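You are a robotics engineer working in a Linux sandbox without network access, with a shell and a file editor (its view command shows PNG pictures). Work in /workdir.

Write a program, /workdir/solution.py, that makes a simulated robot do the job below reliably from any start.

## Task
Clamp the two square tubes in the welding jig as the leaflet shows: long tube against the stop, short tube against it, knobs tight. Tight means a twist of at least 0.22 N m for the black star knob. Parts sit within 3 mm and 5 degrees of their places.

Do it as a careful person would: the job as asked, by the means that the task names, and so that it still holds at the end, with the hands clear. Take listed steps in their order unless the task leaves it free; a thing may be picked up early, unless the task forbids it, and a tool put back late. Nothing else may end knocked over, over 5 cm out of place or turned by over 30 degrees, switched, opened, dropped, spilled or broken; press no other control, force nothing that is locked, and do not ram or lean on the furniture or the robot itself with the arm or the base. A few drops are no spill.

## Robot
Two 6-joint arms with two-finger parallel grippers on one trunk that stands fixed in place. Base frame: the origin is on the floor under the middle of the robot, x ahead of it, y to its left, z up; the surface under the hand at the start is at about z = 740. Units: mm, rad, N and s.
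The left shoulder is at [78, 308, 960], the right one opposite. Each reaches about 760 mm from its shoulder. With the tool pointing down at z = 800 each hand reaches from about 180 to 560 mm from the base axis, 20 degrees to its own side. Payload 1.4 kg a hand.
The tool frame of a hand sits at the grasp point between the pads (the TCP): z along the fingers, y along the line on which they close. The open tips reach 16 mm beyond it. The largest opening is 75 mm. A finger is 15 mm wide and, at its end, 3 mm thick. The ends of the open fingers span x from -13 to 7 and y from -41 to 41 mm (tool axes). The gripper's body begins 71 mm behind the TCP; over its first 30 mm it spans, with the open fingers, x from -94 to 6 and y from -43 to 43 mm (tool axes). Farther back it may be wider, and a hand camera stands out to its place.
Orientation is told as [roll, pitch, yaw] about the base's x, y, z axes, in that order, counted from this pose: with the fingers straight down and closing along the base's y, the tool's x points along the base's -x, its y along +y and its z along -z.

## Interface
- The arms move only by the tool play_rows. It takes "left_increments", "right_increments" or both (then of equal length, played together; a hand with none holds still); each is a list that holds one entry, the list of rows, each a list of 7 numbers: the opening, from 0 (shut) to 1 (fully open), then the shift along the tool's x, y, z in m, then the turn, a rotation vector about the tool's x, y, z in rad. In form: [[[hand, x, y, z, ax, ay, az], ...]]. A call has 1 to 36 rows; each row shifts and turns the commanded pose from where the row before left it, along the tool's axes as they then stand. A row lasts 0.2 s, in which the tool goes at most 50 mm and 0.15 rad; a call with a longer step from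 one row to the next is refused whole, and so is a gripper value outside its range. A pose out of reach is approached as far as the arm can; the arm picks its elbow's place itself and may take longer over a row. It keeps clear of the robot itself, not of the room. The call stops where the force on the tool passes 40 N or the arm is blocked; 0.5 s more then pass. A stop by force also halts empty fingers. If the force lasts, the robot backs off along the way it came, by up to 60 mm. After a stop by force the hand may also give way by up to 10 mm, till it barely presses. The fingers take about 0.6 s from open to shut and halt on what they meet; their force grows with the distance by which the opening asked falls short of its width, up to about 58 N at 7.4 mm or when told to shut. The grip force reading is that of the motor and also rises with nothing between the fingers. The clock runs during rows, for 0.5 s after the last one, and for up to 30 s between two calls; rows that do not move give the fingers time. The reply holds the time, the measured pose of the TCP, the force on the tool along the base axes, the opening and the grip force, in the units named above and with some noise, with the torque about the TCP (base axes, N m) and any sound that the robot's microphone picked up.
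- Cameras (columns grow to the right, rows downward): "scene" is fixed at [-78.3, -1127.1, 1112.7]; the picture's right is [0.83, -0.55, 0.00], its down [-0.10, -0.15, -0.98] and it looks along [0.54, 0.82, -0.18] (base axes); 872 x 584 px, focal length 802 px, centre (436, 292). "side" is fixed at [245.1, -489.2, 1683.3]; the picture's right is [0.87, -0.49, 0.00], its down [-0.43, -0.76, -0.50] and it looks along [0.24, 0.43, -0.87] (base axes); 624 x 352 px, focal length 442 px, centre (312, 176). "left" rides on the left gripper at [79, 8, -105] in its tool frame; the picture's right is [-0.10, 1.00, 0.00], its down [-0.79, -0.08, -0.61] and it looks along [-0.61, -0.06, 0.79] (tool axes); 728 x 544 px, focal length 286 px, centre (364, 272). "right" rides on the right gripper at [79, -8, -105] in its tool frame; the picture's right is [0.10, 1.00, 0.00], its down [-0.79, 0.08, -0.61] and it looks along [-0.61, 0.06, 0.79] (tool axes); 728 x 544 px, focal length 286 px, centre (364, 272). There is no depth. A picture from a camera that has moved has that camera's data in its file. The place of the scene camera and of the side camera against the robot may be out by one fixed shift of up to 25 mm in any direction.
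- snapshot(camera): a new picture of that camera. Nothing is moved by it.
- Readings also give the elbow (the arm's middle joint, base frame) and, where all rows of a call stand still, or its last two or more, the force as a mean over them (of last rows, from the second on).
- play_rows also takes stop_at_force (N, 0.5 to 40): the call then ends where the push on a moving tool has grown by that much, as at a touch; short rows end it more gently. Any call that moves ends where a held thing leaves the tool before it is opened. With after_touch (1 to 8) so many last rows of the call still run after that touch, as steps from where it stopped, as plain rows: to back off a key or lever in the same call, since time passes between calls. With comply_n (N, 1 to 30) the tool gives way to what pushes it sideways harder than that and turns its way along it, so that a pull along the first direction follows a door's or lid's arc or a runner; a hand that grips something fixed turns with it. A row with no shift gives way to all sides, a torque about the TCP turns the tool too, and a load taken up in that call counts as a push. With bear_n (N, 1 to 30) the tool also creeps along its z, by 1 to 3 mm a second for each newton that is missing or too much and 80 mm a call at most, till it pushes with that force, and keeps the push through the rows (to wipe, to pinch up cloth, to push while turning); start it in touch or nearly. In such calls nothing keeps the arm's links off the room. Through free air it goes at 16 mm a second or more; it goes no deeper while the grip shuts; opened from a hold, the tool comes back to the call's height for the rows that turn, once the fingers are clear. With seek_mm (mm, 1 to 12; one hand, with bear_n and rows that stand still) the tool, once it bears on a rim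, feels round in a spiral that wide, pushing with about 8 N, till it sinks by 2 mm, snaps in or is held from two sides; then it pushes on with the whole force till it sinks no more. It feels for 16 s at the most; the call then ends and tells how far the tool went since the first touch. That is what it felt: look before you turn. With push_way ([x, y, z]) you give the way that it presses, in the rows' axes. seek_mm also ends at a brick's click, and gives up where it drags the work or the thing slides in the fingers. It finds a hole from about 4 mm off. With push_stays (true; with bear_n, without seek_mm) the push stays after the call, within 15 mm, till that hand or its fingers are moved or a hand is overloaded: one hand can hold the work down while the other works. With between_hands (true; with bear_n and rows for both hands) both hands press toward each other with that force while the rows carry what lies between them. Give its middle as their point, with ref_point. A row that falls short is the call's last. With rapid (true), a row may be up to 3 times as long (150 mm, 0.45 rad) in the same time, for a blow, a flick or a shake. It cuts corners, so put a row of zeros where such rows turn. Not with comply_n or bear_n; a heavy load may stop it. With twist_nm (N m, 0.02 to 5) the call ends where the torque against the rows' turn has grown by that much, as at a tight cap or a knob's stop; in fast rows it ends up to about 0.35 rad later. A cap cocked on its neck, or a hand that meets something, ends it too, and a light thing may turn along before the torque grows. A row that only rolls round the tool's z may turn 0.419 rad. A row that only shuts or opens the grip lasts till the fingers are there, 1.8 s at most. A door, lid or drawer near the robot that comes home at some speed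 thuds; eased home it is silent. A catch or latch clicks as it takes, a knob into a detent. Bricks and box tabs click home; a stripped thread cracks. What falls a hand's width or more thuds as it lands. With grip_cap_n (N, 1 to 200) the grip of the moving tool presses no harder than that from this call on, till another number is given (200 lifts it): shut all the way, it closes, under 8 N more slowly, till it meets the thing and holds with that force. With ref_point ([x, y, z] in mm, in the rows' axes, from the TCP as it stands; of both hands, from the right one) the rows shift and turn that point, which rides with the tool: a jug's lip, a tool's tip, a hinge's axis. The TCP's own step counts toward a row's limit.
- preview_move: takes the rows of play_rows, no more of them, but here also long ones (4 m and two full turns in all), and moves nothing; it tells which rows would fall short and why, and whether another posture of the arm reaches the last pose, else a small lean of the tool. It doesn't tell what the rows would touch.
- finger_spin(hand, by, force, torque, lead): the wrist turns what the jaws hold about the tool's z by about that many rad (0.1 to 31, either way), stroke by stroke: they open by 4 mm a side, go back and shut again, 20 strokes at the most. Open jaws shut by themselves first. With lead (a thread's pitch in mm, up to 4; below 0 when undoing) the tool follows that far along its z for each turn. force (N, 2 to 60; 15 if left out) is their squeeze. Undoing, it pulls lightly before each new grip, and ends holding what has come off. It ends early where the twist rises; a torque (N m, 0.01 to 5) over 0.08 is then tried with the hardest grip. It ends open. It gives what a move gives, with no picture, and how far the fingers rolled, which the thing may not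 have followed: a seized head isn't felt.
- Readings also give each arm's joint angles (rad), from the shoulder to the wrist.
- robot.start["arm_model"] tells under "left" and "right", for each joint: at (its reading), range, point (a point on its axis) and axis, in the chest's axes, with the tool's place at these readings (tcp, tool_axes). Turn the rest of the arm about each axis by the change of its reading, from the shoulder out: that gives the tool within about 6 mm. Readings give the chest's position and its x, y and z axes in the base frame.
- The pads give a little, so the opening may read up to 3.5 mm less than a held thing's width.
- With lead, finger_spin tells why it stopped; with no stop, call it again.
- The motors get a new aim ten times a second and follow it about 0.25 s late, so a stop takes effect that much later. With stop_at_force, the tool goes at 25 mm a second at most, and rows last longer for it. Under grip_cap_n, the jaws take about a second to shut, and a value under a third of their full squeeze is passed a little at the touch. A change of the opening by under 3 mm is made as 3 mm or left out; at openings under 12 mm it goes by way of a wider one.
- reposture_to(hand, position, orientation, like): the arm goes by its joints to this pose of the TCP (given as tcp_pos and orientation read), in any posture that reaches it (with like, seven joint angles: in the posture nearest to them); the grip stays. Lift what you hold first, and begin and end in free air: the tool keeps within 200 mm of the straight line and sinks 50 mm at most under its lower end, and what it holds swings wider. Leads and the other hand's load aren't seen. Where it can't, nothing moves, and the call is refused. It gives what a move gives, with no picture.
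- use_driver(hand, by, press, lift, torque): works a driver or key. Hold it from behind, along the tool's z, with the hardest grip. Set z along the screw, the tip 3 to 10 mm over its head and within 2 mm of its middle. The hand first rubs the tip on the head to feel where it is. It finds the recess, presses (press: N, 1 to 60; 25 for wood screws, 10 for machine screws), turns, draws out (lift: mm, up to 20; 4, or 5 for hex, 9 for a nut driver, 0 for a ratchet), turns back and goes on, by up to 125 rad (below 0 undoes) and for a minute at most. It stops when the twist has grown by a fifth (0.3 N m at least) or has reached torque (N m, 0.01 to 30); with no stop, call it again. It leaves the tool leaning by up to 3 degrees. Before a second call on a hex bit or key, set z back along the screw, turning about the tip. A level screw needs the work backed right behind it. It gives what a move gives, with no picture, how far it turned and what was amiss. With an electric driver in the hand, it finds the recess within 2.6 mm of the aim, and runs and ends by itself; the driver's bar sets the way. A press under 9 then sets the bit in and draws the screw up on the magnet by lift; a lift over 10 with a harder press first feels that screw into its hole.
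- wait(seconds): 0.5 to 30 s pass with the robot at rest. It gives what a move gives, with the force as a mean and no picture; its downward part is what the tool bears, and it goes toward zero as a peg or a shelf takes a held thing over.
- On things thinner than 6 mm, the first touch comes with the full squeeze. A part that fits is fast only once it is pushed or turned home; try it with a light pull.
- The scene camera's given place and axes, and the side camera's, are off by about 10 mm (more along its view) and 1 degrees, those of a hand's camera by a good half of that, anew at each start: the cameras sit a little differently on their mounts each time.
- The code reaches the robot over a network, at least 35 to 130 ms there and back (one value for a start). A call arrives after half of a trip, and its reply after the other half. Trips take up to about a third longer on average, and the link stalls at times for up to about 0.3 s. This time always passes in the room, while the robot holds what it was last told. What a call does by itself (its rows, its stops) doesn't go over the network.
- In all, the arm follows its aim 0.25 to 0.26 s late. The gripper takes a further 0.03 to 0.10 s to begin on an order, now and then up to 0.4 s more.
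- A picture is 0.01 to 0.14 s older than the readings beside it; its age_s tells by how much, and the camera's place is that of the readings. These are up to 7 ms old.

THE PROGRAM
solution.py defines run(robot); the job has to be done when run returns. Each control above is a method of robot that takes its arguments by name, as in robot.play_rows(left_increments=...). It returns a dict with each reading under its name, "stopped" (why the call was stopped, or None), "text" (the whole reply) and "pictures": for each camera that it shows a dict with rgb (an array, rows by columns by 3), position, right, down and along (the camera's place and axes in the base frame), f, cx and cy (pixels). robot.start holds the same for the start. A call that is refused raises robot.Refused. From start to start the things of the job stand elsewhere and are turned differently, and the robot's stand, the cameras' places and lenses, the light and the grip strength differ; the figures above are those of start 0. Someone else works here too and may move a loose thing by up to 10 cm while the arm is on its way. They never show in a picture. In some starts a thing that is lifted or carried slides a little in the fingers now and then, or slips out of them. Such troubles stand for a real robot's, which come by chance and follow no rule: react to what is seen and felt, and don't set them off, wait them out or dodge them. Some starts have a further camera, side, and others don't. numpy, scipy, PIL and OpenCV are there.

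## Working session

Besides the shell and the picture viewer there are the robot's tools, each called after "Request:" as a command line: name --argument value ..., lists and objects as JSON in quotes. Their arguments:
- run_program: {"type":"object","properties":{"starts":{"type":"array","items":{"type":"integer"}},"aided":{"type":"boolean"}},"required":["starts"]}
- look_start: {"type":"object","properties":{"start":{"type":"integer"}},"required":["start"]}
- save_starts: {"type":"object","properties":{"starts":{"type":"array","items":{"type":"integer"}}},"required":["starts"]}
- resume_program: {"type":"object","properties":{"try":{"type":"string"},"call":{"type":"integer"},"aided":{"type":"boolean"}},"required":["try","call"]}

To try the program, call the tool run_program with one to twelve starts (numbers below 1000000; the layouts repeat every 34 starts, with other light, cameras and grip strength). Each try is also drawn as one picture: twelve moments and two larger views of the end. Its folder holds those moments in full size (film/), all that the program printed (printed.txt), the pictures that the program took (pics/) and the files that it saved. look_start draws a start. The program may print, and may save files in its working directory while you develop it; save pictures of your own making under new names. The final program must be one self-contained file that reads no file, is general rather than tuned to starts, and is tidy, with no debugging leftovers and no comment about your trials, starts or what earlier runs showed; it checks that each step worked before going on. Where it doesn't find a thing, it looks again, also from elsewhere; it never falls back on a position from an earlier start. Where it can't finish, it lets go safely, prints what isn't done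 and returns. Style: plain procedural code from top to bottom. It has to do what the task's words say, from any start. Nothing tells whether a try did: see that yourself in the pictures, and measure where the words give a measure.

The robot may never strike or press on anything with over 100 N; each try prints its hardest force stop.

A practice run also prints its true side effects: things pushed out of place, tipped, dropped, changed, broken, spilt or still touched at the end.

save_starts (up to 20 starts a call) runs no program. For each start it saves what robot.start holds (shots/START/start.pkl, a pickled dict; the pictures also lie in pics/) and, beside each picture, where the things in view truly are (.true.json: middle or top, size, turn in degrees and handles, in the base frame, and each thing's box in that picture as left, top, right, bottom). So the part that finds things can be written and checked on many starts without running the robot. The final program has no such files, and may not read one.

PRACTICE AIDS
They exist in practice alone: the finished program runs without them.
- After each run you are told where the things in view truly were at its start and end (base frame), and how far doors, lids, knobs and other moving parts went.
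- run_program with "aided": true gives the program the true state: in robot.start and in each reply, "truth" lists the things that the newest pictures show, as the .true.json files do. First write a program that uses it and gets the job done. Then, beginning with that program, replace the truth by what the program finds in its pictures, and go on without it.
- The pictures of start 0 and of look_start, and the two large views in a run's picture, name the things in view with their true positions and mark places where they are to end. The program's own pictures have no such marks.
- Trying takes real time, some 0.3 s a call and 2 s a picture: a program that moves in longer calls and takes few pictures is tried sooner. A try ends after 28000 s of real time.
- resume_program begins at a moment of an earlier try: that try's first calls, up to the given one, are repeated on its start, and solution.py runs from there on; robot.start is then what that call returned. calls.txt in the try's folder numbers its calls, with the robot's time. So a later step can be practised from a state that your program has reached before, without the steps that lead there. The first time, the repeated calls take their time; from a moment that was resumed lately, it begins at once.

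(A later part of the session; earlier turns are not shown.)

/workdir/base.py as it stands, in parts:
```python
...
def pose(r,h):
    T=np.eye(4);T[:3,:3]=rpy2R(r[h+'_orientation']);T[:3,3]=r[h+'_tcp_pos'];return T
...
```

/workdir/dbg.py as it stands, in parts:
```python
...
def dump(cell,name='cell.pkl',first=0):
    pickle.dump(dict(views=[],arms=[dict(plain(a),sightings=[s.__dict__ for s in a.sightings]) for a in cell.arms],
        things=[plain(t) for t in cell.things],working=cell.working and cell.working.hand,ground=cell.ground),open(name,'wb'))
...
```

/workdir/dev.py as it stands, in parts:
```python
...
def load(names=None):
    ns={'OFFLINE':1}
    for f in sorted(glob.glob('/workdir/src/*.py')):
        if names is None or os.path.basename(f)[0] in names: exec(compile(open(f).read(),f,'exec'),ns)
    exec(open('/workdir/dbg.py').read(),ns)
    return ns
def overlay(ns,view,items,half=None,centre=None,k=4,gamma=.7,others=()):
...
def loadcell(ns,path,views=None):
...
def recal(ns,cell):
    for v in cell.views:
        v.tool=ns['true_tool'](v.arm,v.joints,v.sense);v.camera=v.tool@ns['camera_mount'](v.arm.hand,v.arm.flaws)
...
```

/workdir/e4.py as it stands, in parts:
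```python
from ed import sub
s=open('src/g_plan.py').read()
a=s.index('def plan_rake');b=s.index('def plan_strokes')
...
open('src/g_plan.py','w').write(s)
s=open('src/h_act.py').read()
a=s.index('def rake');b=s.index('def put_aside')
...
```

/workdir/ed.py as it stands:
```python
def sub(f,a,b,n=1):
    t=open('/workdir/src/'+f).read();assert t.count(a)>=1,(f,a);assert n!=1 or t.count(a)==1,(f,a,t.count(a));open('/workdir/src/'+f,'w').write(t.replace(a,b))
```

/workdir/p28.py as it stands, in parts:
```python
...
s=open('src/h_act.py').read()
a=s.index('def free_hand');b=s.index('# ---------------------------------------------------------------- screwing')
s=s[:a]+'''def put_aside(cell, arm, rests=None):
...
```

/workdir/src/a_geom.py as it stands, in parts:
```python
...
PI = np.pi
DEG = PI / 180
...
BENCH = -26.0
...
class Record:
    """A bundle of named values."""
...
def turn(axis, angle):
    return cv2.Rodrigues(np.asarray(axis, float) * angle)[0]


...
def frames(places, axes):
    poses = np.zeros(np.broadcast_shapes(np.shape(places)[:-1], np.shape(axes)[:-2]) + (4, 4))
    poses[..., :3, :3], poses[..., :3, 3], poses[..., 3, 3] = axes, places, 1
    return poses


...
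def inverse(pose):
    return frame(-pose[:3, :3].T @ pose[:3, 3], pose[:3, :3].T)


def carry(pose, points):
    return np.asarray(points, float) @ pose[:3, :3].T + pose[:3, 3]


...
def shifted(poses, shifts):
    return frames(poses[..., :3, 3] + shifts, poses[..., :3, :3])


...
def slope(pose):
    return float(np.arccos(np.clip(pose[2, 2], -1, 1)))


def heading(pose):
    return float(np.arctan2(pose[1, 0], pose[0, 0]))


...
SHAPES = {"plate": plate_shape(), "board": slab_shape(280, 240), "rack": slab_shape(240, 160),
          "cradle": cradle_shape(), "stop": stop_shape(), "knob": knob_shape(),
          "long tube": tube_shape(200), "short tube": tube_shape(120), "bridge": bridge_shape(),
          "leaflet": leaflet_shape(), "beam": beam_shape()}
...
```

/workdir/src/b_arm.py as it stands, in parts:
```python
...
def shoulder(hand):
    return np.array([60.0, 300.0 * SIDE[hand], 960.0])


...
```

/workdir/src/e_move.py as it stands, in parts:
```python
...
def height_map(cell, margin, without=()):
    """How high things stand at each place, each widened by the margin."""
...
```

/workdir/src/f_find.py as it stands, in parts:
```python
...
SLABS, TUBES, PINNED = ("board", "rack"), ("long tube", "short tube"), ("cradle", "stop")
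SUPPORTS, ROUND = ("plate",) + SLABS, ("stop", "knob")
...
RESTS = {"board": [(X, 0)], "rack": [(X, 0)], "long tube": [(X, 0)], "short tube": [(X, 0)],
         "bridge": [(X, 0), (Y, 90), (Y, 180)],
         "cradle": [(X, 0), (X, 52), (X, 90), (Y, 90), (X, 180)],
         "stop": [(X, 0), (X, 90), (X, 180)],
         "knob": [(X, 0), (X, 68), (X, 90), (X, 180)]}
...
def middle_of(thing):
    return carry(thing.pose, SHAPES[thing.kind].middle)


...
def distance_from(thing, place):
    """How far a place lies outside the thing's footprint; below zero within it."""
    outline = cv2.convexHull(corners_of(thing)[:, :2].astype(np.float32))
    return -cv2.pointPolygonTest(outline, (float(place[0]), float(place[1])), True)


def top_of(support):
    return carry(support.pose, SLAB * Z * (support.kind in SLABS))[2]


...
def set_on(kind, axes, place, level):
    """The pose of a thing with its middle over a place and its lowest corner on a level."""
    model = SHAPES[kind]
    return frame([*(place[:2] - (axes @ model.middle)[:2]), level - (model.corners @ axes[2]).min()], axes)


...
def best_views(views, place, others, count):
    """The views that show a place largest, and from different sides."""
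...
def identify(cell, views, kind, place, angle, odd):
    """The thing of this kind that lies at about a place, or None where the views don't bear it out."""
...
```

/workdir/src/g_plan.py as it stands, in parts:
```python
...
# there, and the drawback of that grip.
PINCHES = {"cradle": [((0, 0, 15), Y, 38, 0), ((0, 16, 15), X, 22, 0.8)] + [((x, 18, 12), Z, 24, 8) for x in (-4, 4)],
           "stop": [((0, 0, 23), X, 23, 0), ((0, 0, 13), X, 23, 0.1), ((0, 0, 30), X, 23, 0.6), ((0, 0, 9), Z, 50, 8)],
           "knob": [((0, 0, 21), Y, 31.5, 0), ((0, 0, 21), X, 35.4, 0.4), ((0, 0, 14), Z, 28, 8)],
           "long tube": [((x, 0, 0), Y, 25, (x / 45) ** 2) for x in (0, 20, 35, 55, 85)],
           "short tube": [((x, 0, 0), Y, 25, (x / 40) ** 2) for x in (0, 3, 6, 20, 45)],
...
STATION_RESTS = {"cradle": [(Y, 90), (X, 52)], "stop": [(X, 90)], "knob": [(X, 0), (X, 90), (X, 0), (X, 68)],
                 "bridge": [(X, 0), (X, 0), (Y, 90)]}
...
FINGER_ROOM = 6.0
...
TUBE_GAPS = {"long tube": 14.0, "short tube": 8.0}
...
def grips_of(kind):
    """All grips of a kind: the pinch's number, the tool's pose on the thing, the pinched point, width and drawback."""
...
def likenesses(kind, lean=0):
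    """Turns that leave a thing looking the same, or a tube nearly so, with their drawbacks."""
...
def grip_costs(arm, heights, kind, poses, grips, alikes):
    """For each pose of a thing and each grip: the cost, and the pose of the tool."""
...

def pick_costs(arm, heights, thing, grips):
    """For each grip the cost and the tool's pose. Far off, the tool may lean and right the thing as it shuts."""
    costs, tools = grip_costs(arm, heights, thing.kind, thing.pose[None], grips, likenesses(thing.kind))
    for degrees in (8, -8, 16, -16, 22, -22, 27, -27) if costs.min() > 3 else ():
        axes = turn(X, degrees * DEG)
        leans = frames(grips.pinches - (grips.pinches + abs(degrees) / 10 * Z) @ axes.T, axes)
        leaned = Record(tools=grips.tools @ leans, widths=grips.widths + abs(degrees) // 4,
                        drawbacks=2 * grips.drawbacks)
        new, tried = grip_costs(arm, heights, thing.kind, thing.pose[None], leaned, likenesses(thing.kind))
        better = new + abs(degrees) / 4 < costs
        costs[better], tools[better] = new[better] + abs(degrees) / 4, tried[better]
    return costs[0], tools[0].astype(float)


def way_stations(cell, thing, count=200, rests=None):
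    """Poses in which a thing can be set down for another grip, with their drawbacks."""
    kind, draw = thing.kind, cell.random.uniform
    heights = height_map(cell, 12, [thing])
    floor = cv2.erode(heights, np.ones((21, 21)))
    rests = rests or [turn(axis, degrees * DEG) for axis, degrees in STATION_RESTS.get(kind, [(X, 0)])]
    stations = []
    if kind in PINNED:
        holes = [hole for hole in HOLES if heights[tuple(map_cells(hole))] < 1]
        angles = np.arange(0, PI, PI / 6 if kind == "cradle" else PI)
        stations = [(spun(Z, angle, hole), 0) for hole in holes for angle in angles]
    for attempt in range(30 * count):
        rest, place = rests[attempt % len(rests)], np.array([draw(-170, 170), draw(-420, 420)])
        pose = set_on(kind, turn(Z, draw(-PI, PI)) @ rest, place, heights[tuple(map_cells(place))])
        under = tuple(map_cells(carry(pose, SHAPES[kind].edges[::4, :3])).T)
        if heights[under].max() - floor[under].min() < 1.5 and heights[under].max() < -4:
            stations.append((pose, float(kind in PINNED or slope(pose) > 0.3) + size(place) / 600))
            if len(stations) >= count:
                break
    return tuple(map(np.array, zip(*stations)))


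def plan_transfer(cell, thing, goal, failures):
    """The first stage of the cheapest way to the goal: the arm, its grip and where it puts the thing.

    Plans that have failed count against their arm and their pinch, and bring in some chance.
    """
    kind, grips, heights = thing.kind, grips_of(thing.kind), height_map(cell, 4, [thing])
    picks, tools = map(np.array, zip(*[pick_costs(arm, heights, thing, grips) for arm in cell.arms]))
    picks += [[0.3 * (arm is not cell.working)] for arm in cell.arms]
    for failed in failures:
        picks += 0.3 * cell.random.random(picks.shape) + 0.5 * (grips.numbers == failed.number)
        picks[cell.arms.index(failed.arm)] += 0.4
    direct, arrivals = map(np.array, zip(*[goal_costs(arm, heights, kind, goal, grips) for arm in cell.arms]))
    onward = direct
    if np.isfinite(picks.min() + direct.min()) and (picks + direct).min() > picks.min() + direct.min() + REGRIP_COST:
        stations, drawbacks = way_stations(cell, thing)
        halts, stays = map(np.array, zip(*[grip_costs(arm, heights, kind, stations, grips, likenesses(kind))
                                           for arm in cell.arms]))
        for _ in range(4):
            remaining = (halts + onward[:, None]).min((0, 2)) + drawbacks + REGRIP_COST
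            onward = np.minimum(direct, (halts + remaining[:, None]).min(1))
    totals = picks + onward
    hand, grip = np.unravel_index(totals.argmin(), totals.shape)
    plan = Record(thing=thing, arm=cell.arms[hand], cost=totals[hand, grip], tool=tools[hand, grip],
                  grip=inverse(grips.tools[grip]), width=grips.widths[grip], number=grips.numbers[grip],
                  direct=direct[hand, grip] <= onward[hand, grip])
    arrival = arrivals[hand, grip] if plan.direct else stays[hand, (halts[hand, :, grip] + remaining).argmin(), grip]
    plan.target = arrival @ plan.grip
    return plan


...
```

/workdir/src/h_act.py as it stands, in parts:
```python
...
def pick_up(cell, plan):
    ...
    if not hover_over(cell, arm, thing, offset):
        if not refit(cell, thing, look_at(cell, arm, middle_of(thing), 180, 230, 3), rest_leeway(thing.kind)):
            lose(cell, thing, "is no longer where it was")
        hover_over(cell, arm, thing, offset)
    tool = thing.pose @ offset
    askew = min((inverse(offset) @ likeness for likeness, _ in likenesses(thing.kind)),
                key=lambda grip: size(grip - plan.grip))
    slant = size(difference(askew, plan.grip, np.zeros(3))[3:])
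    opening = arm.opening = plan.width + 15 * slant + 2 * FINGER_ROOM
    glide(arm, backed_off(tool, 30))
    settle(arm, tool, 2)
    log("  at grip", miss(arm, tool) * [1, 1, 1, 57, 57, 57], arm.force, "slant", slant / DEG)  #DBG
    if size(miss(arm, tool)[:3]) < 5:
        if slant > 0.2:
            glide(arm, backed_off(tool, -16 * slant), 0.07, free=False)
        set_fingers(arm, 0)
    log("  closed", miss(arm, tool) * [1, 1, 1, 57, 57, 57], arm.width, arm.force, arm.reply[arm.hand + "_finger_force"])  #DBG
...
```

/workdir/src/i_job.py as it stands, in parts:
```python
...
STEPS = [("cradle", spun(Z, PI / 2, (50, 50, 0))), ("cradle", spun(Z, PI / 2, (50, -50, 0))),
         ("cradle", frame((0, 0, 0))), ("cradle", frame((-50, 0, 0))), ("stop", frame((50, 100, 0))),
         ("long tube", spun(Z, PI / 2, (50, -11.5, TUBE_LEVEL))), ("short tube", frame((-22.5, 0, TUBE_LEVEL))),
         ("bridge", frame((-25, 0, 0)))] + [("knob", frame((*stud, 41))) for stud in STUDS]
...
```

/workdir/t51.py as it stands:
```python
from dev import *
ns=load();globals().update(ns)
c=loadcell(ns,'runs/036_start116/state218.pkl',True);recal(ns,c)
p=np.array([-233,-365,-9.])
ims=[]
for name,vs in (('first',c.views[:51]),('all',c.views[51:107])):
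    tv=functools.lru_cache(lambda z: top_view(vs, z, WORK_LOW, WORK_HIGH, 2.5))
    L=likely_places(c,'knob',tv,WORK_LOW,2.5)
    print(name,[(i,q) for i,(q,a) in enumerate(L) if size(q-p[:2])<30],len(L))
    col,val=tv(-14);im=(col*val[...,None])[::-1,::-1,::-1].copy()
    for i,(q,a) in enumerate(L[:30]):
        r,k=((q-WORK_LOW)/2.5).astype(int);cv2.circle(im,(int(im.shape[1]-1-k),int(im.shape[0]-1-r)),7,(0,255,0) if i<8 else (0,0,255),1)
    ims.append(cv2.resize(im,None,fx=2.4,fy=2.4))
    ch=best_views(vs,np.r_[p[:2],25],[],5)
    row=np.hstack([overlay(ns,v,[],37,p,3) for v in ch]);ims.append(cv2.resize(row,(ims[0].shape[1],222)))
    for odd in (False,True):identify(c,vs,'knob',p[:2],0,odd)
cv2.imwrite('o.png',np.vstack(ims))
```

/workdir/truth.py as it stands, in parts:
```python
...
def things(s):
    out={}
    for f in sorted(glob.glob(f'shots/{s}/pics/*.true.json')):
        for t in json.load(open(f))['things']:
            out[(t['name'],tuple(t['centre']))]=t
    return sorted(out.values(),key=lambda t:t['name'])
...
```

```bash
cd /workdir && cat > t52.py <<'E'
from dev import *
ns=load();globals().update(ns)
c=loadcell(ns,'runs/036_start110/state389.pkl',True)
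for t in c.things:print(t.kind,t.placed,t.pose[:3,3],heading(t.pose)/DEG,slope(t.pose)/DEG)
d=pickle.load(open('runs/036_start110/state224.pkl','rb'))
for t in d['things']:
    if t['kind']=='cradle' and not t['placed']:print(t['pose']);P=t['pose']
print([carry(a.base,shoulder(a.hand)) for a in c.arms])
p=carry(P,SHAPES['cradle'].middle)
ch=best_views(c.views[100:],p,[],4)
cv2.imwrite('o.png',np.hstack([overlay(ns,v,[],70,p,2.5) for v in ch]))
E
python3 t52.py
```

```text
plate True [0. 0. 0.] 0.0 0.0
leaflet True [0. 0. 0.] 0.0 0.0
board False [ -36.53 -286.65  -26.2 ] 5.994100864788035 0.1482669113256462
rack False [-20.22 260.31 -26.35] 0.20148311932034388 0.1421638906108224
bridge False [ -56.45 -288.83   -8.12] 6.042676025094415 0.19843605785750576
cradle True [ 50. -50.   0.] 90.0 0.0
cradle True [50. 50.  0.] 90.0 0.0
stop False [213.64 265.63 -10.73] -1.6458331371353123 0.2856703396259755
long tube False [  86.58 -289.51    4.45] 115.09975850917887 0.43733921624760136
short tube False [   8.21 -282.23    4.39] 95.89924999529042 0.2635633606228655
knob False [-157.66 -239.51   -8.09] 35.098228562875626 0.44498118445440454
knob False [ -90.9  -409.09   -8.11] 27.102027590615908 0.3294550457158487
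cradle True [0. 0. 0.] 0.0 0.0
[array([-335.92,  281.19,  194.  ]), array([-305.27, -346.88,  194.  ])]Traceback (most recent call last):
  File "/workdir/t52.py", line 9, in <module>
    p=carry(P,SHAPES['cradle'].middle)
            ^
NameError: name 'P' is not defined. Did you mean: 'PI'?
```

View /workdir/o.png

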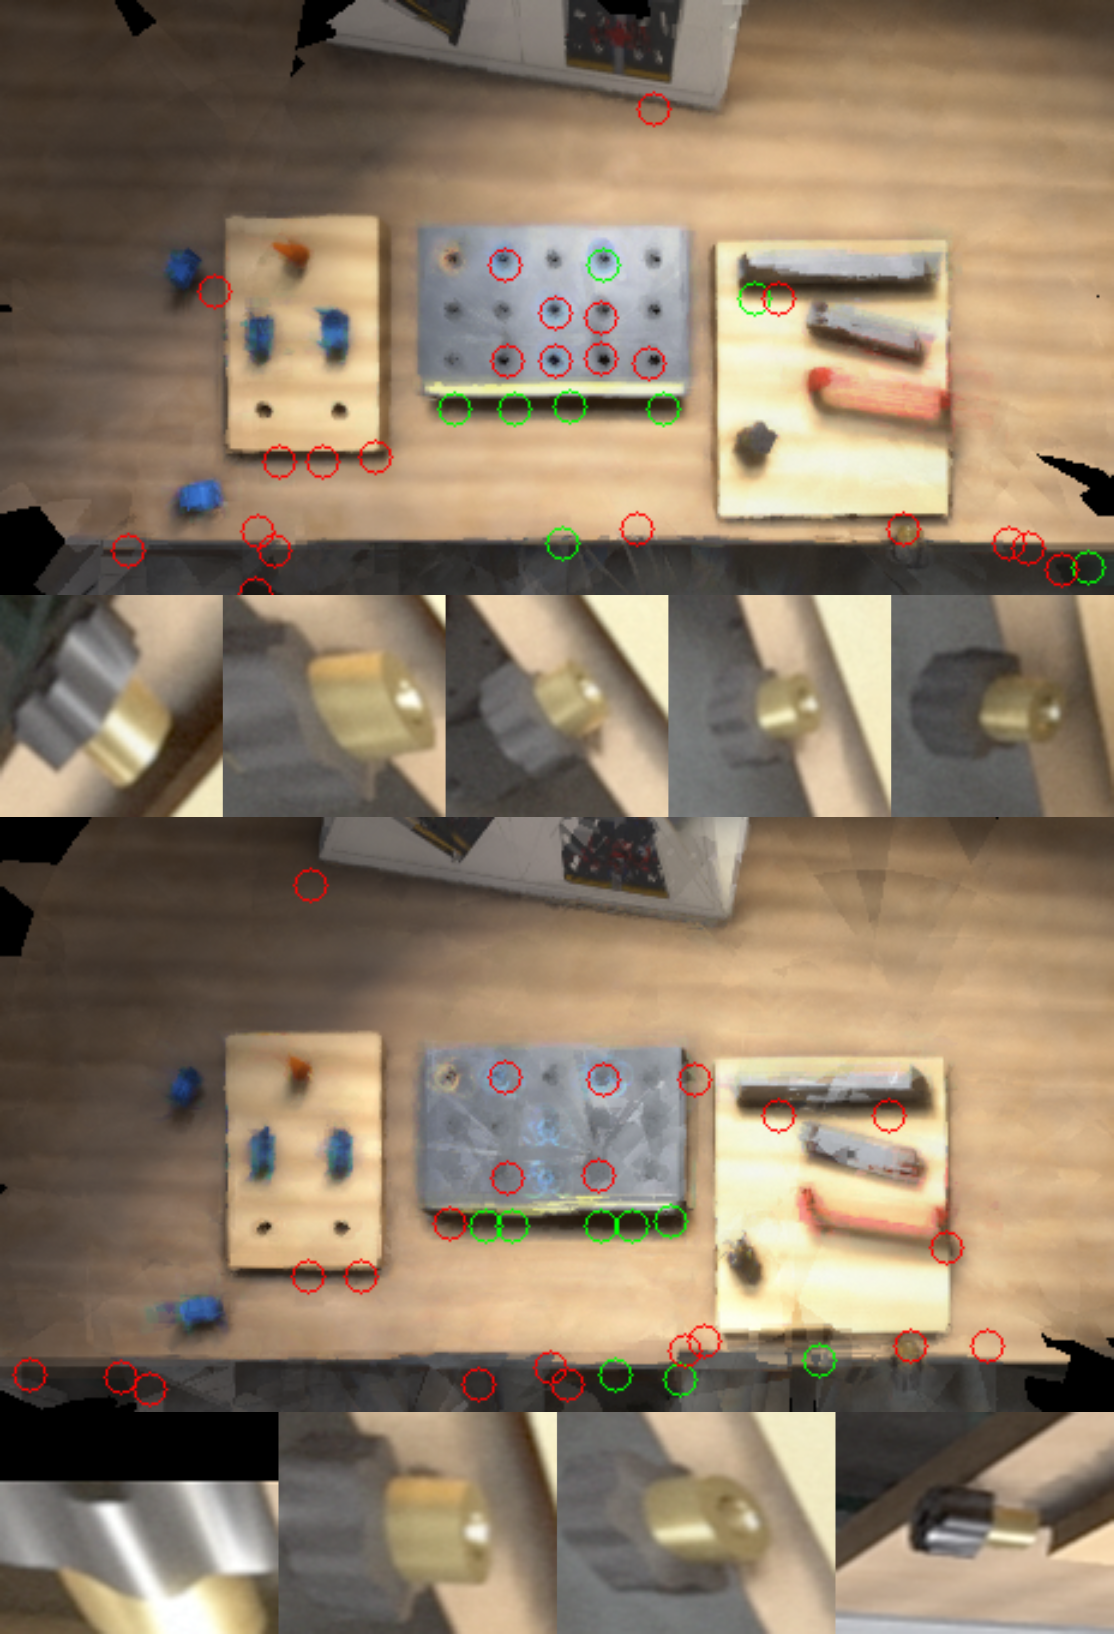

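```bash
cd /workdir && grep -n "cradle left inf\|cand cradle\|checkpoint\|SETBACK" runs/036_start110/log.txt | cut -c1-170 | head -40; cat > t52.py <<'E'
from dev import *
ns=load();globals().update(ns)
c=loadcell(ns,'runs/036_start110/state389.pkl',True);recal(ns,c)
p=np.array([15,155,-15.])
t=identify(c,c.views[100:],'cradle',p[:2],0,False);print(t.pose);pickle.dump(t.pose,open('p110.pkl','wb'))
ch=best_views(c.views[100:],p,[],4)
cv2.imwrite('o.png',np.hstack([overlay(ns,v,[(SHAPES['cradle'],t.pose)],60,p,2.5) for v in ch]))
E
python3 t52.py
```

```text
33:   cand cradle False [-20. 220.] score 0.76 943 tint 1.07 [-20.26 219.79  -5.01] 0.41
34:   cand cradle False [-177.5  312.5] score 0.75 935 tint 1.13 [-182.9   312.02   -6.45] 0.31
35:   cand cradle False [-22.5 300. ] score 0.8 772 tint 1.13 [-20.21 299.36  -5.81] 0.4
36:   cand cradle False [ 90.  397.5] score 0.79 942 tint 1.05 [ 87.18 400.42  -7.73] 0.63
44:== checkpoint 105 ready t 175.4 91.1 views 51 MB 419 cpu 53.56
61:== checkpoint 125 step t 234.8 91.1 views 54 MB 419 cpu 56.11
67:SETBACK the cradle slipped out of the fingers
68:== checkpoint 133 stage t 248.6 91.1 views 55 MB 419 cpu 58.23
69:   cand cradle False [ 11.17 148.25] score 0.84 679 tint 1.04 [ 14.56 154.55 -14.71] 89.35
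95:== checkpoint 167 step t 304.9 91.1 views 64 MB 419 cpu 64.48
111:== checkpoint 186 stage t 337.9 91.1 views 66 MB 419 cpu 66.94
117:SETBACK the cradle slipped out of the fingers
118:== checkpoint 194 stage t 348.7 91.1 views 67 MB 419 cpu 67.31
120:   cand cradle False [ -0.21 100.49] score 0.85 565 tint 0.68 [ 0.26 99.44  3.68] 0.5
141:== checkpoint 224 step t 394.9 91.1 views 76 MB 419 cpu 72.61
142:cradle left inf direct 38 no 0 tilt [0. 0.] [ 14.93 158.63 -14.69] 89.63
144:SETBACK the cradle lies where no grip takes it to its place
145:== checkpoint 224 stage t 394.9 91.1 views 76 MB 419 cpu 73.03
146:   cand cradle False [ 14.93 152.13] score 0.79 773 tint 0.96 [ 14.64 154.64 -14.51] 88.77
156:cradle left inf direct 38 no 0 tilt [0. 0.] [ 14.63 158.63 -14.59] 88.77
158:SETBACK the cradle lies where no grip takes it to its place
159:== checkpoint 239 stage t 415.4 91.1 views 85 MB 419 cpu 78.41
160:   cand cradle False [  9.64 149.64] score 0.79 692 tint 1.01 [ 14.19 154.45 -14.61] 89.3
167:cradle left inf direct 38 no 0 tilt [0. 0.] [ 14.2  158.45 -14.66] 89.3
169:SETBACK the cradle lies where no grip takes it to its place
170:== checkpoint 250 stage t 429.7 91.1 views 92 MB 419 cpu 82.82
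172:   cand cradle False [ 11.69 154.45] score 0.79 823 tint 0.88 [ 15.5  154.92 -15.03] 89.05
185:cradle left inf direct 38 no 0 tilt [0. 0.] [ 15.49 158.92 -15.1 ] 89.05
187:SETBACK the cradle lies where no grip takes it to its place
188:== checkpoint 269 stage t 461.4 91.1 views 103 MB 419 cpu 89.51
190:   cand cradle False [ 18.   147.42] score 0.82 716 tint 1.06 [ 14.6  154.61 -13.84] 90.02
200:cradle left inf direct 38 no 0 tilt [0. 0.] [ 14.62 158.61 -13.84] 90.02
202:SETBACK the cradle lies where no grip takes it to its place
203:== checkpoint 284 stage t 481.2 91.1 views 112 MB 419 cpu 94.4
204:   cand cradle False [  9.6  149.61] score 0.81 788 tint 0.98 [ 14.62 154.81 -14.61] 89.21
217:cradle left inf direct 38 no 0 tilt [0. 0.] [ 14.6  158.81 -14.67] 89.21
219:SETBACK the cradle lies where no grip takes it to its place
220:== checkpoint 303 stage t 511.4 91.1 views 123 MB 419 cpu 100.31
222:   cand cradle False [  9.62 149.81] score 0.84 735 tint 0.96 [ 14.66 154.71 -14.17] 89.5
232:cradle left inf direct 38 no 0 tilt [0. 0.] [ 14.66 158.7  -14.21] 89.5
   cand cradle False [ 15. 155.] score 0.82 940 tint 1.02 [ 14.7  154.42 -14.04] 89.61
[[ -0.     1.    -0.    14.7 ]
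 [ -0.01  -0.    -1.   158.42]
 [ -1.    -0.     0.01 -14.07]
 [  0.     0.     0.     1.  ]]
```

View /workdir/o.png

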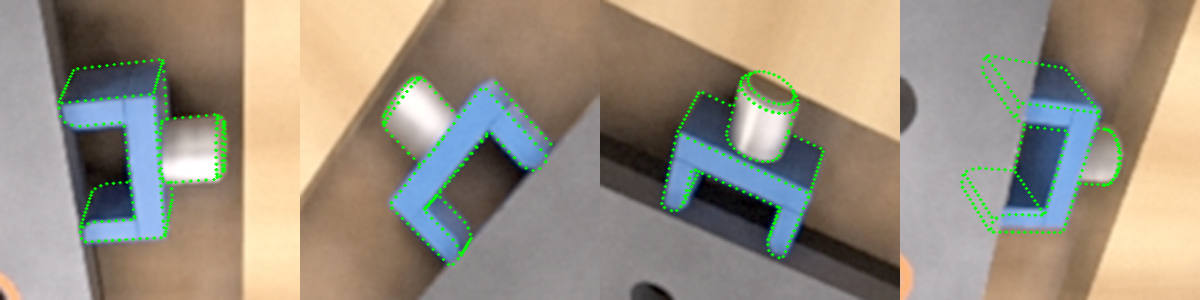

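```bash
cd /workdir && cat > t53.py <<'E'
from dev import *
ns=load();globals().update(ns)
from multiprocessing import Pool
def first(path):return min(glob.glob(f'{path}/state*.pkl'),key=lambda f:int(f.split('state')[-1][:-4]))
def inside(c,kind,pose):
    pts=carry(pose,SHAPES[kind].edges[:,:3])
    for t in c.things:
        if t.kind=='leaflet':continue
        q=carry(inverse(t.pose),pts)
        for b in SHAPES[t.kind].solids:
            if ((q@b.planes[:,:3].T+b.planes[:,3]).max(1)<-0.3).any():return True
    return False
def case(a):
    path,kind,seed=a;r=np.random.default_rng(seed)
    c=loadcell(ns,first(path))
    n=max(i for i,(k,g) in enumerate(STEPS) if k==kind)
    for k,g in STEPS[:n]:
        t=next((t for t in c.things if t.kind==k and not t.placed),None)
        if t is None:return None
        t.pose=g;t.placed=True
    t=next((t for t in c.things if t.kind==kind and not t.placed),None)
    if t is None:return None
    c.things.remove(t);goal=STEPS[n][1]
    for _ in range(3000):
        u=r.uniform();p=middle_of(t)*u+goal[:3,3]*(1-u)+r.normal(size=3)*30
        ax,deg=RESTS[kind][r.integers(len(RESTS[kind]))]
        lv=max([BENCH]+[top_of(s) for s in c.things if s.kind in SUPPORTS and distance_from(s,p)<0])
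        pose=set_on(kind,turn(Z,r.uniform(-PI,PI))@turn(ax,deg*DEG),p,lv)
        if kind in PINNED and deg==0:continue
        if not inside(c,kind,pose) and (lv==BENCH or r.uniform()<.3):break
    t.pose=pose;c.things.append(t);t0=time.time()
    pl=plan_transfer(c,t,shifted(goal,-TUBE_GAPS.get(kind,0)*goal[:3,0]),[])
    pk=min(pick_costs(a,height_map(c,4,[t]),t,grips_of(kind))[0].min() for a in c.arms) if not np.isfinite(pl.cost) else 0
    return kind,deg,ax,middle_of(t),pl.cost,pk,time.time()-t0,path,seed,pl.number,pose
if __name__=='__main__':
    paths=sorted(glob.glob('runs/036_start*'))
    kinds=sys.argv[2].split(',');N=int(sys.argv[1])
    with Pool(4) as P:R=[x for x in P.map(case,[(paths[i%10],k,i) for k in kinds for i in range(N)]) if x]
    pickle.dump(R,open('mc.pkl','wb'))
    for k in kinds:
        Q=[x for x in R if x[0]==k];print(k,len(Q),'inf',sum(not np.isfinite(x[4]) for x in Q),'mean time',np.mean([x[6] for x in Q]),'pinches',np.bincount([x[9] for x in Q if np.isfinite(x[4])]))
        for x in Q:
            if not np.isfinite(x[4]):print('   ',x[1],x[2],x[3],'pick',round(x[5],1),x[7][-3:],x[8])
E
nproc; time OMP_NUM_THREADS=1 OPENBLAS_NUM_THREADS=1 python3 t53.py 60 cradle,stop,knob
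```

```text
2
cradle 60 inf 6 mean time 1.8608599066734315 pinches [15 36  1  2]
    180 [1. 0. 0.] [ 80.2  165.31  -6.  ] pick 0.8 118 8
    180 [1. 0. 0.] [-202.92  275.97   -6.  ] pick 0.7 114 24
    180 [1. 0. 0.] [-14.68  68.2   20.  ] pick 1.5 116 26
    180 [1. 0. 0.] [-26.46 156.55  -6.  ] pick inf 115 45
    180 [1. 0. 0.] [ 16.63 157.78  -6.  ] pick 0.8 118 48
    180 [1. 0. 0.] [25.47 82.46 20.  ] pick 1.1 118 58
stop 60 inf 7 mean time 17.905439710617067 pinches [19 33  0  1]
    90 [1. 0. 0.] [ 91.95 145.73 -14.5 ] pick inf 112 2
    90 [1. 0. 0.] [ 21.51 161.14 -14.5 ] pick inf 111 21
    180 [1. 0. 0.] [ 92.67 153.37  -1.  ] pick 1.0 116 26
    90 [1. 0. 0.] [ 81.58 150.2  -14.5 ] pick inf 113 33
    90 [1. 0. 0.] [ 64.16 154.04 -14.5 ] pick inf 116 36
    180 [1. 0. 0.] [ 58.48 165.67  -1.  ] pick 2.0 117 47
    90 [1. 0. 0.] [118.68 220.29 -14.5 ] pick inf 112 52
knob 54 inf 3 mean time 2.1377923356162176 pinches [19 32]
    180 [1. 0. 0.] [ -64.53 -283.79    5.8 ] pick 0.8 110 10
    180 [1. 0. 0.] [  7.21 -60.36  14.  ] pick 2.8 117 27
    180 [1. 0. 0.] [ -91.28 -311.6     5.8 ] pick 0.8 110 50
real	6m21.856s
user	11m33.712s
sys	0m6.783s
```

```bash
cd /workdir && rm -rf src_036 && cp -r src src_036 && cat ed.py && python3 - <<'E'
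from ed import sub
sub('g_plan.py','''PINCHES = {"cradle": [((0, 0, 15), Y, 38, 0), ((0, 16, 15), X, 22, 0.8)] + [((x, 18, 12), Z, 24, 8) for x in (-4, 4)],
           "stop": [((0, 0, 23), X, 23, 0), ((0, 0, 13), X, 23, 0.1), ((0, 0, 30), X, 23, 0.6), ((0, 0, 9), Z, 50, 8)],
           "knob": [((0, 0, 21), Y, 31.5, 0), ((0, 0, 21), X, 35.4, 0.4), ((0, 0, 14), Z, 28, 8)],
''','''PINCHES = {"cradle": [((0, 0, 15), Y, 38, 0), ((0, 16, 15), X, 22, 0.8), ((0, 0, 5), Y, 38, 4), ((0, 0, 4), X, 22, 6),
                      ((-4, 18, 12), Z, 24, 8), ((4, 18, 12), Z, 24, 8)],
           "stop": [((0, 0, 23), X, 23, 0), ((0, 0, 13), X, 23, 0.1), ((0, 0, 30), X, 23, 0.6), ((0, 0, 9), Z, 50, 8),
                    ((0, 0, -9), X, 15.6, 8)],
           "knob": [((0, 0, 21), Y, 31.5, 0), ((0, 0, 21), X, 35.4, 0.4), ((0, 0, 14), Z, 28, 8),
                    ((0, 0, 4), X, 20, 8)],
''')
E
cat > t54.py <<'E'
from t53 import *
R=pickle.load(open('mc.pkl','rb'))
todo=[(x[7],x[0],x[8]) for x in R if not np.isfinite(x[4])]
with Pool(2) as P:
    for x in P.imap(case,todo):print(x[0],x[1],x[3],'cost',round(x[4],1),'pick',round(x[5],1),'no',x[9],'t',round(x[6],1),x[7][-3:],x[8],flush=True)
E
time OMP_NUM_THREADS=1 OPENBLAS_NUM_THREADS=1 python3 t54.py
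```

```text
def sub(f,a,b,n=1):
    t=open('/workdir/src/'+f).read();assert t.count(a)>=1,(f,a);assert n!=1 or t.count(a)==1,(f,a,t.count(a));open('/workdir/src/'+f,'w').write(t.replace(a,b))
cradle 180 [ 80.2  165.31  -6.  ] cost 18.5 pick 0 no 2 t 2.1 118 8
cradle 180 [-202.92  275.97   -6.  ] cost 14.7 pick 0 no 2 t 1.9 114 24
cradle 180 [-14.68  68.2   20.  ] cost inf pick 1.5 no 0 t 1.2 116 26
cradle 180 [-26.46 156.55  -6.  ] cost inf pick 3.9 no 0 t 1.8 115 45
cradle 180 [ 16.63 157.78  -6.  ] cost 19.1 pick 0 no 2 t 1.5 118 48
cradle 180 [25.47 82.46 20.  ] cost inf pick 1.1 no 0 t 1.7 118 58
stop 90 [ 91.95 145.73 -14.5 ] cost inf pick inf no 0 t 3.2 112 2
stop 90 [ 21.51 161.14 -14.5 ] cost inf pick inf no 0 t 3.5 111 21
stop 180 [ 92.67 153.37  -1.  ] cost 20.7 pick 0 no 4 t 9.8 116 26
stop 90 [ 81.58 150.2  -14.5 ] cost inf pick inf no 0 t 2.7 113 33
stop 90 [ 64.16 154.04 -14.5 ] cost inf pick inf no 0 t 2.8 116 36
stop 180 [ 58.48 165.67  -1.  ] cost 23.6 pick 0 no 4 t 9.3 117 47
stop 90 [118.68 220.29 -14.5 ] cost inf pick inf no 0 t 2.9 112 52
knob 180 [ -64.53 -283.79    5.8 ] cost 16.9 pick 0 no 3 t 3.7 110 10
knob 180 [  7.21 -60.36  14.  ] cost inf pick 2.8 no 0 t 3.1 117 27
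knob 180 [ -91.28 -311.6     5.8 ] cost 16.9 pick 0 no 3 t 3.3 110 50
real	0m28.159s
user	0m54.322s
sys	0m0.599s
```

```bash
cd /workdir && python3 - <<'E'
from ed import sub
t=open('src/g_plan.py').read()
a=t.index('def pick_costs');b=t.index('def way_stations')
t=t[:a]+'''def pick_costs(cell, arm, thing, grips):
    """For each grip the cost, the tool's pose and the room that is left beside each finger.

    In a tight spot the fingers open less. Far off, the tool may lean and right the thing as it shuts.
    """
    costs, rooms, tools = np.full(len(grips.tools), np.inf), np.zeros(len(grips.tools)), np.zeros_like(grips.tools)
    ways = [(FINGER_ROOM, 0), (FINGER_ROOM / 2, 0)] + [(FINGER_ROOM, lean) for lean in (8, -8, 16, -16, 22, -22, 27, -27)]
    for room, lean in ways:
        if lean and costs.min() < 3:
            break
        axes, cramped = turn(X, lean * DEG), FINGER_ROOM - room
        leans = frames(grips.pinches - (grips.pinches + abs(lean) / 10 * Z) @ axes.T, axes)
        varied = Record(tools=grips.tools @ leans, widths=grips.widths + abs(lean) // 4 - 2 * cramped,
                        drawbacks=grips.drawbacks * (2 if lean else 1) + abs(lean) / 2 + 6 * cramped)
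        new, tried = grip_costs(arm, height_map(cell, room - 2, [thing]), thing.kind, thing.pose[None], varied,
                                likenesses(thing.kind))
        better = new[0] < costs
        costs[better], tools[better], rooms[better] = new[0, better], tried[0, better], room
    return costs, tools, rooms


'''+t[b:]
open('src/g_plan.py','w').write(t)
sub('g_plan.py','''    picks, tools = map(np.array, zip(*[pick_costs(arm, heights, thing, grips) for arm in cell.arms]))''','''    picks, tools, rooms = map(np.array, zip(*[pick_costs(cell, arm, thing, grips) for arm in cell.arms]))''')
sub('g_plan.py','''                  direct=direct[hand, grip] <= onward[hand, grip])''','''                  room=rooms[hand, grip], direct=direct[hand, grip] <= onward[hand, grip])''')
sub('h_act.py','''plan.width + 15 * slant + 2 * FINGER_ROOM''','''plan.width + 15 * slant + 2 * plan.room''')
E
sed -i 's/pick_costs(a,height_map(c,4,\[t\]),t,grips_of(kind))/pick_costs(c,a,t,grips_of(kind))/' t53.py; grep -n "def disc" -A6 src/*.py; time OMP_NUM_THREADS=1 OPENBLAS_NUM_THREADS=1 python3 t54.py
```

```text
src/d_calib.py:12:def disc(radius, reach):
src/d_calib.py-13-    offsets = np.arange(-reach, reach + 1)
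src/d_calib.py-14-    inside = np.clip(radius + 0.5 - np.hypot(*np.meshgrid(offsets, offsets)), 0, 1)
src/d_calib.py-15-    return (inside / inside.sum()).astype(np.float32)
src/d_calib.py-16-
src/d_calib.py-17-
src/d_calib.py-18-def find_plate(view, middle, reach):
cradle 180 [ 80.2  165.31  -6.  ] cost 18.5 pick 0 no 2 t 2.3 118 8
cradle 180 [-202.92  275.97   -6.  ] cost 14.7 pick 0 no 2 t 2.1 114 24
cradle 180 [-14.68  68.2   20.  ] cost inf pick 1.5 no 0 t 1.5 116 26
cradle 180 [-26.46 156.55  -6.  ] cost inf pick 3.9 no 0 t 2.1 115 45
cradle 180 [ 16.63 157.78  -6.  ] cost 19.1 pick 0 no 2 t 1.7 118 48
cradle 180 [25.47 82.46 20.  ] cost inf pick 1.1 no 0 t 1.8 118 58
stop 90 [ 91.95 145.73 -14.5 ] cost 25.6 pick 0 no 3 t 14.4 112 2
stop 90 [ 21.51 161.14 -14.5 ] cost inf pick inf no 0 t 4.3 111 21
stop 180 [ 92.67 153.37  -1.  ] cost 18.8 pick 0 no 1 t 10.5 116 26
stop 90 [ 81.58 150.2  -14.5 ] cost inf pick inf no 0 t 3.2 113 33
stop 90 [ 64.16 154.04 -14.5 ] cost 25.9 pick 0 no 3 t 11.2 116 36
stop 180 [ 58.48 165.67  -1.  ] cost 19.8 pick 0 no 1 t 10.1 117 47
stop 90 [118.68 220.29 -14.5 ] cost 18.0 pick 0 no 2 t 13.8 112 52
knob 180 [ -64.53 -283.79    5.8 ] cost 16.9 pick 0 no 3 t 3.9 110 10
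knob 180 [  7.21 -60.36  14.  ] cost inf pick 2.8 no 0 t 3.0 117 27
knob 180 [ -91.28 -311.6     5.8 ] cost 16.9 pick 0 no 3 t 3.5 110 50
real	0m46.444s
user	1m28.514s
sys	0m1.080s
```

```bash
cd /workdir && python3 - <<'E'
from ed import sub
sub('g_plan.py','''    rests = rests or [turn(axis, degrees * DEG) for axis, degrees in STATION_RESTS.get(kind, [(X, 0)])]
''','''    upended = [(X, 180)] * (slope(thing.pose) > 3)
    rests = rests or [turn(axis, degrees * DEG) for axis, degrees in STATION_RESTS.get(kind, [(X, 0)]) + upended]
''')
sub('g_plan.py','''    ways = [(FINGER_ROOM, 0), (FINGER_ROOM / 2, 0)] + [(FINGER_ROOM, lean) for lean in (8, -8, 16, -16, 22, -22, 27, -27)]
    for room, lean in ways:
''','''    leaning = [(FINGER_ROOM, lean) for lean in (8, -8, 16, -16, 22, -22, 27, -27)]
    for room, lean in [(FINGER_ROOM, 0), (FINGER_ROOM / 2, 0), *leaning]:
''')
E
time OMP_NUM_THREADS=1 OPENBLAS_NUM_THREADS=1 python3 t54.py | grep "180"; python3 t51.py | cut -c1-200; cat src/c_fit.py
```

```text
cradle 180 [ 80.2  165.31  -6.  ] cost 17.9 pick 0 no 0 t 2.3 118 8
cradle 180 [-202.92  275.97   -6.  ] cost 16.7 pick 0 no 0 t 2.0 114 24
cradle 180 [-14.68  68.2   20.  ] cost 18.1 pick 0 no 1 t 1.2 116 26
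cradle 180 [-26.46 156.55  -6.  ] cost 23.5 pick 0 no 3 t 1.8 115 45
cradle 180 [ 16.63 157.78  -6.  ] cost 17.8 pick 0 no 0 t 1.7 118 48
cradle 180 [25.47 82.46 20.  ] cost 18.5 pick 0 no 1 t 1.7 118 58
stop 180 [ 92.67 153.37  -1.  ] cost 15.5 pick 0 no 1 t 10.3 116 26
stop 180 [ 58.48 165.67  -1.  ] cost 17.1 pick 0 no 1 t 9.9 117 47
knob 180 [ -64.53 -283.79    5.8 ] cost 17.0 pick 0 no 3 t 3.8 110 10
knob 180 [  7.21 -60.36  14.  ] cost 20.5 pick 0 no 1 t 2.4 117 27
knob 180 [ -91.28 -311.6     5.8 ] cost 17.0 pick 0 no 3 t 3.2 110 50
first [(9, array([-222.5, -362.5]))] 78
   cand knob False [-233. -365.] score 0.55 618 tint 0.52 [-235.57 -365.58   -9.02] 89.83
   cand knob False [-235.57 -365.58] score 0.56 613 tint 0.53 [-235.62 -365.59   -9.  ] 89.64
   cand knob True [-233. -365.] score 0.57 600 tint 0.52 [-235.73 -365.69   -9.23] 89.51
   cand knob True [-235.73 -365.69] score 0.57 611 tint 0.48 [-235.58 -365.54   -9.  ] 90.42
all [(9, array([-222.5, -370. ]))] 81
   cand knob False [-233. -365.] score 0.51 405 tint 0.22 [-233.16 -366.22   -8.91] 90.42
   cand knob False [-233.16 -366.22] score 0.46 406 tint 0.3 [-232.63 -367.41   -9.94] 89.96
   cand knob True [-233. -365.] score 0.64 403 tint 0.45 [-235.72 -364.71   -7.16] 89.7
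# ---------------------------------------------------------------- fitting edges

def project(view, points):
    """Pixels and depths of points."""
    local = (points - view.camera[:3, 3]) @ view.camera[:3, :3]
    depth = np.maximum(local[..., 2], 1e-3)
    return local[..., :2] / depth[..., None] * view.focal + view.centre, depth


def sample(image, pixels):
    pixels = pixels.astype(np.float32)
    return cv2.remap(image, pixels[..., 0], pixels[..., 1], cv2.INTER_LINEAR,
                     borderMode=cv2.BORDER_REPLICATE).astype(np.float32)


def hidden(points, eye, solids, margin):
    """Which points the solids, grown by the margin, hide from the eye."""
    covered = np.zeros(len(points), bool)
    for body in solids:
        outside = points @ body.planes[:, :3].T + body.planes[:, 3] - margin
        rate = (eye - points) @ body.planes[:, :3].T
        crossing = -outside / np.where(np.abs(rate) < 1e-9, 1e-9, rate)
        enter = np.where(rate < 0, crossing, 0).max(1)
        leave = np.where(rate >= 0, crossing, 1).min(1)
        covered |= np.minimum(leave, 1) > np.maximum(enter, 0)
    return covered


def in_sight(view, points, others):
    """Which points lie in the picture, behind neither the hand nor other things."""
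    pixels, depth = project(view, points)
    height, width = view.clear.shape
    seen = (depth > 20) & np.all((pixels > 4) & (pixels < [width - 5, height - 5]), axis=1)
    columns, rows = np.clip(pixels.round(), 0, [width - 1, height - 1]).astype(int).T
    doubtful = seen & ~view.clear[rows, columns]
    if doubtful.any():
        into = inverse(view.tool)
        seen[doubtful] = ~hidden(carry(into, points[doubtful]), carry(into, view.camera[:3, 3]), view.hand, 1.5)
    for thing in [*others, *view.held, Record(kind="beam", pose=base_pose(view.arm, view.arm.flaws), halo=2)]:
        into, model = inverse(thing.pose), SHAPES[thing.kind]
        local, eye = carry(into, points[seen]), carry(into, view.camera[:3, 3])
        near = hidden(local, eye, model.bounds, thing.halo)
        if near.any():
            near[near] = hidden(local[near], eye, model.solids, thing.halo)
            seen[seen] = ~near
    return seen


def visible_edges(view, model, pose, others):
    eye = carry(inverse(pose), view.camera[:3, 3])
    sight = unit(eye - model.edges[:, :3])
    endwise, first, second = (np.sum(sight * model.edges[:, k:k + 3], axis=1) for k in (3, 6, 9))
    edges = model.edges[((first * second < 0) | (first > model.least_facing)) & (np.abs(endwise) < 0.98)]
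    edges = edges[~hidden(edges[:, :3], eye, model.solids, -0.2)]
    return edges[in_sight(view, carry(pose, edges[:, :3]), others)]


def find_edges(view, pixels, across, spread):
    """Along each line, the offset of the likeliest edge and how clear that edge is."""
    reach = int(np.ceil(2.5 * spread)) + 2
    offsets = np.arange(-reach, reach + 0.1, 0.5)
    lines = pixels[:, None] + offsets[:, None] * across[:, None]
    along = across[:, None, ::-1] * [1, -1]
    colours = sample(view.image, lines + 0.8 * along) + sample(view.image, lines - 0.8 * along)
    change = (colours[:, 3:] - colours[:, :-3]) / (colours[:, 3:] + colours[:, :-3] + 100).mean(2, keepdims=True) ** 0.5
    grey = change.mean(2)
    strength = np.sqrt(grey ** 2 + 2 * ((change - grey[..., None]) ** 2).sum(2))
    before, here, after = strength[:, :-2], strength[:, 1:-1], strength[:, 2:]
    places = offsets[2:-3] + 0.25 + 0.25 * (after - before) / np.maximum(2 * here - before - after, 1e-6)
    clarity = np.where((here >= before) & (here > after), here ** 2 / (here ** 2 + 0.4), 0)
    best = np.argmax(clarity * here ** 0.3 * np.exp(-0.5 * np.minimum((places / spread) ** 2, 50)), axis=1)
    rows = np.arange(len(pixels))
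    clarity = clarity[rows, best]
    return np.where(clarity > 0, places[rows, best], 0), clarity


def edge_equations(view, edges, pose, pivot, spread):
    """Offsets of the picture's edges from the model's, and their rates with a nudge."""
    points = carry(pose, edges[:, :3])
    pixels, depth = project(view, points)
    along = unit(project(view, points + 0.1 * edges[:, 3:6] @ pose[:3, :3].T)[0] - pixels)
    across = along[:, ::-1] * [1, -1]
    offsets, clarity = find_edges(view, pixels, across, spread)
    radial = np.sum(across * (pixels - view.centre), axis=1)
    pull = np.c_[across * view.focal, -radial] / depth[:, None] @ view.camera[:3, :3].T
    return np.c_[pull, np.cross(points - pivot, pull)], offsets, clarity


def leeway(shift, angle, axes=np.eye(3), lever=np.zeros(3)):
    """The weight of a guess that holds to so many mm and degrees along the axes, at a lever's end."""
    spreads = np.r_[np.broadcast_to(shift, 3), np.broadcast_to(angle, 3) * DEG]
    basis = np.kron(np.eye(2), axes)
    basis[3:, :3] = np.cross(lever, axes.T).T
    return basis @ np.diag(spreads ** -2.0) @ basis.T


def fit_pose(views, model, guess, prior, others=(), spreads=(4, 3, 2, 1.5, 1, 1), slack=0.8):
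    """Move the model from the guess onto the edges in the views, each of which may be off by the slack."""
    give = np.diag(np.repeat([slack, 0.15 * DEG * slack], 3) ** 2)
    fit = Record(pose=guess, score=0.0, count=0, weight=np.zeros((6, 6)))
    errors = {view: np.zeros(6) for view in views}
    for step, spread in enumerate(spreads):
        pivot = carry(fit.pose, model.middle)
        if step % 3 == 0:
            seen = {view: visible_edges(view, model, fit.pose, others) for view in views}
        found = {view: edge_equations(view, edges, nudged(fit.pose, errors[view], pivot), pivot, spread)
                 for view, edges in seen.items() if len(edges)}
        if not found:
            break
        drift = difference(fit.pose, guess, model.middle)
        moves = {view: np.zeros(6) for view in found}
        for _ in range(3):
            terms = {}
            for view, (rates, offsets, clarity) in found.items():
                trusted = rates.T * 0.3 * clarity / (1 + ((offsets - rates @ moves[view]) / spread) ** 2) ** 2
                soften = np.linalg.inv(np.eye(6) + trusted @ rates @ give)
                terms[view] = soften @ trusted @ rates, soften @ trusted @ (offsets + rates @ errors[view])
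            fit.weight, pull = map(sum, zip(*terms.values()))
            change = np.linalg.solve(fit.weight + prior, pull - prior @ drift)
            moves = {view: change + give @ (pull - weight @ change) - errors[view]
                     for view, (weight, pull) in terms.items()}
        marks = [clarity * np.exp(-0.5 * (offsets - rates @ moves[view]) ** 2)
                 for view, (rates, offsets, clarity) in found.items()]
        for view in found:
            errors[view] = errors[view] + moves[view] - change
        fit.pose = nudged(fit.pose, change, pivot)
        fit.score, fit.count = float(np.concatenate(marks).mean()), sum(map(len, marks))
    return fit


def merit(fit):
    """How well the pictures bear a fit out; one with few edges in sight counts for less."""
    return fit.score * fit.count / (fit.count + 20)


def is_fixed(fit, way, within=0.8):
    """Whether the pictures tell to within so many mm where the thing is along a way."""
    return way @ fit.weight[:3, :3] @ way > within ** -2


def best_of(fits):
    return max(fits, key=merit)


real	0m44.103s
user	1m23.972s
sys	0m0.989s
```

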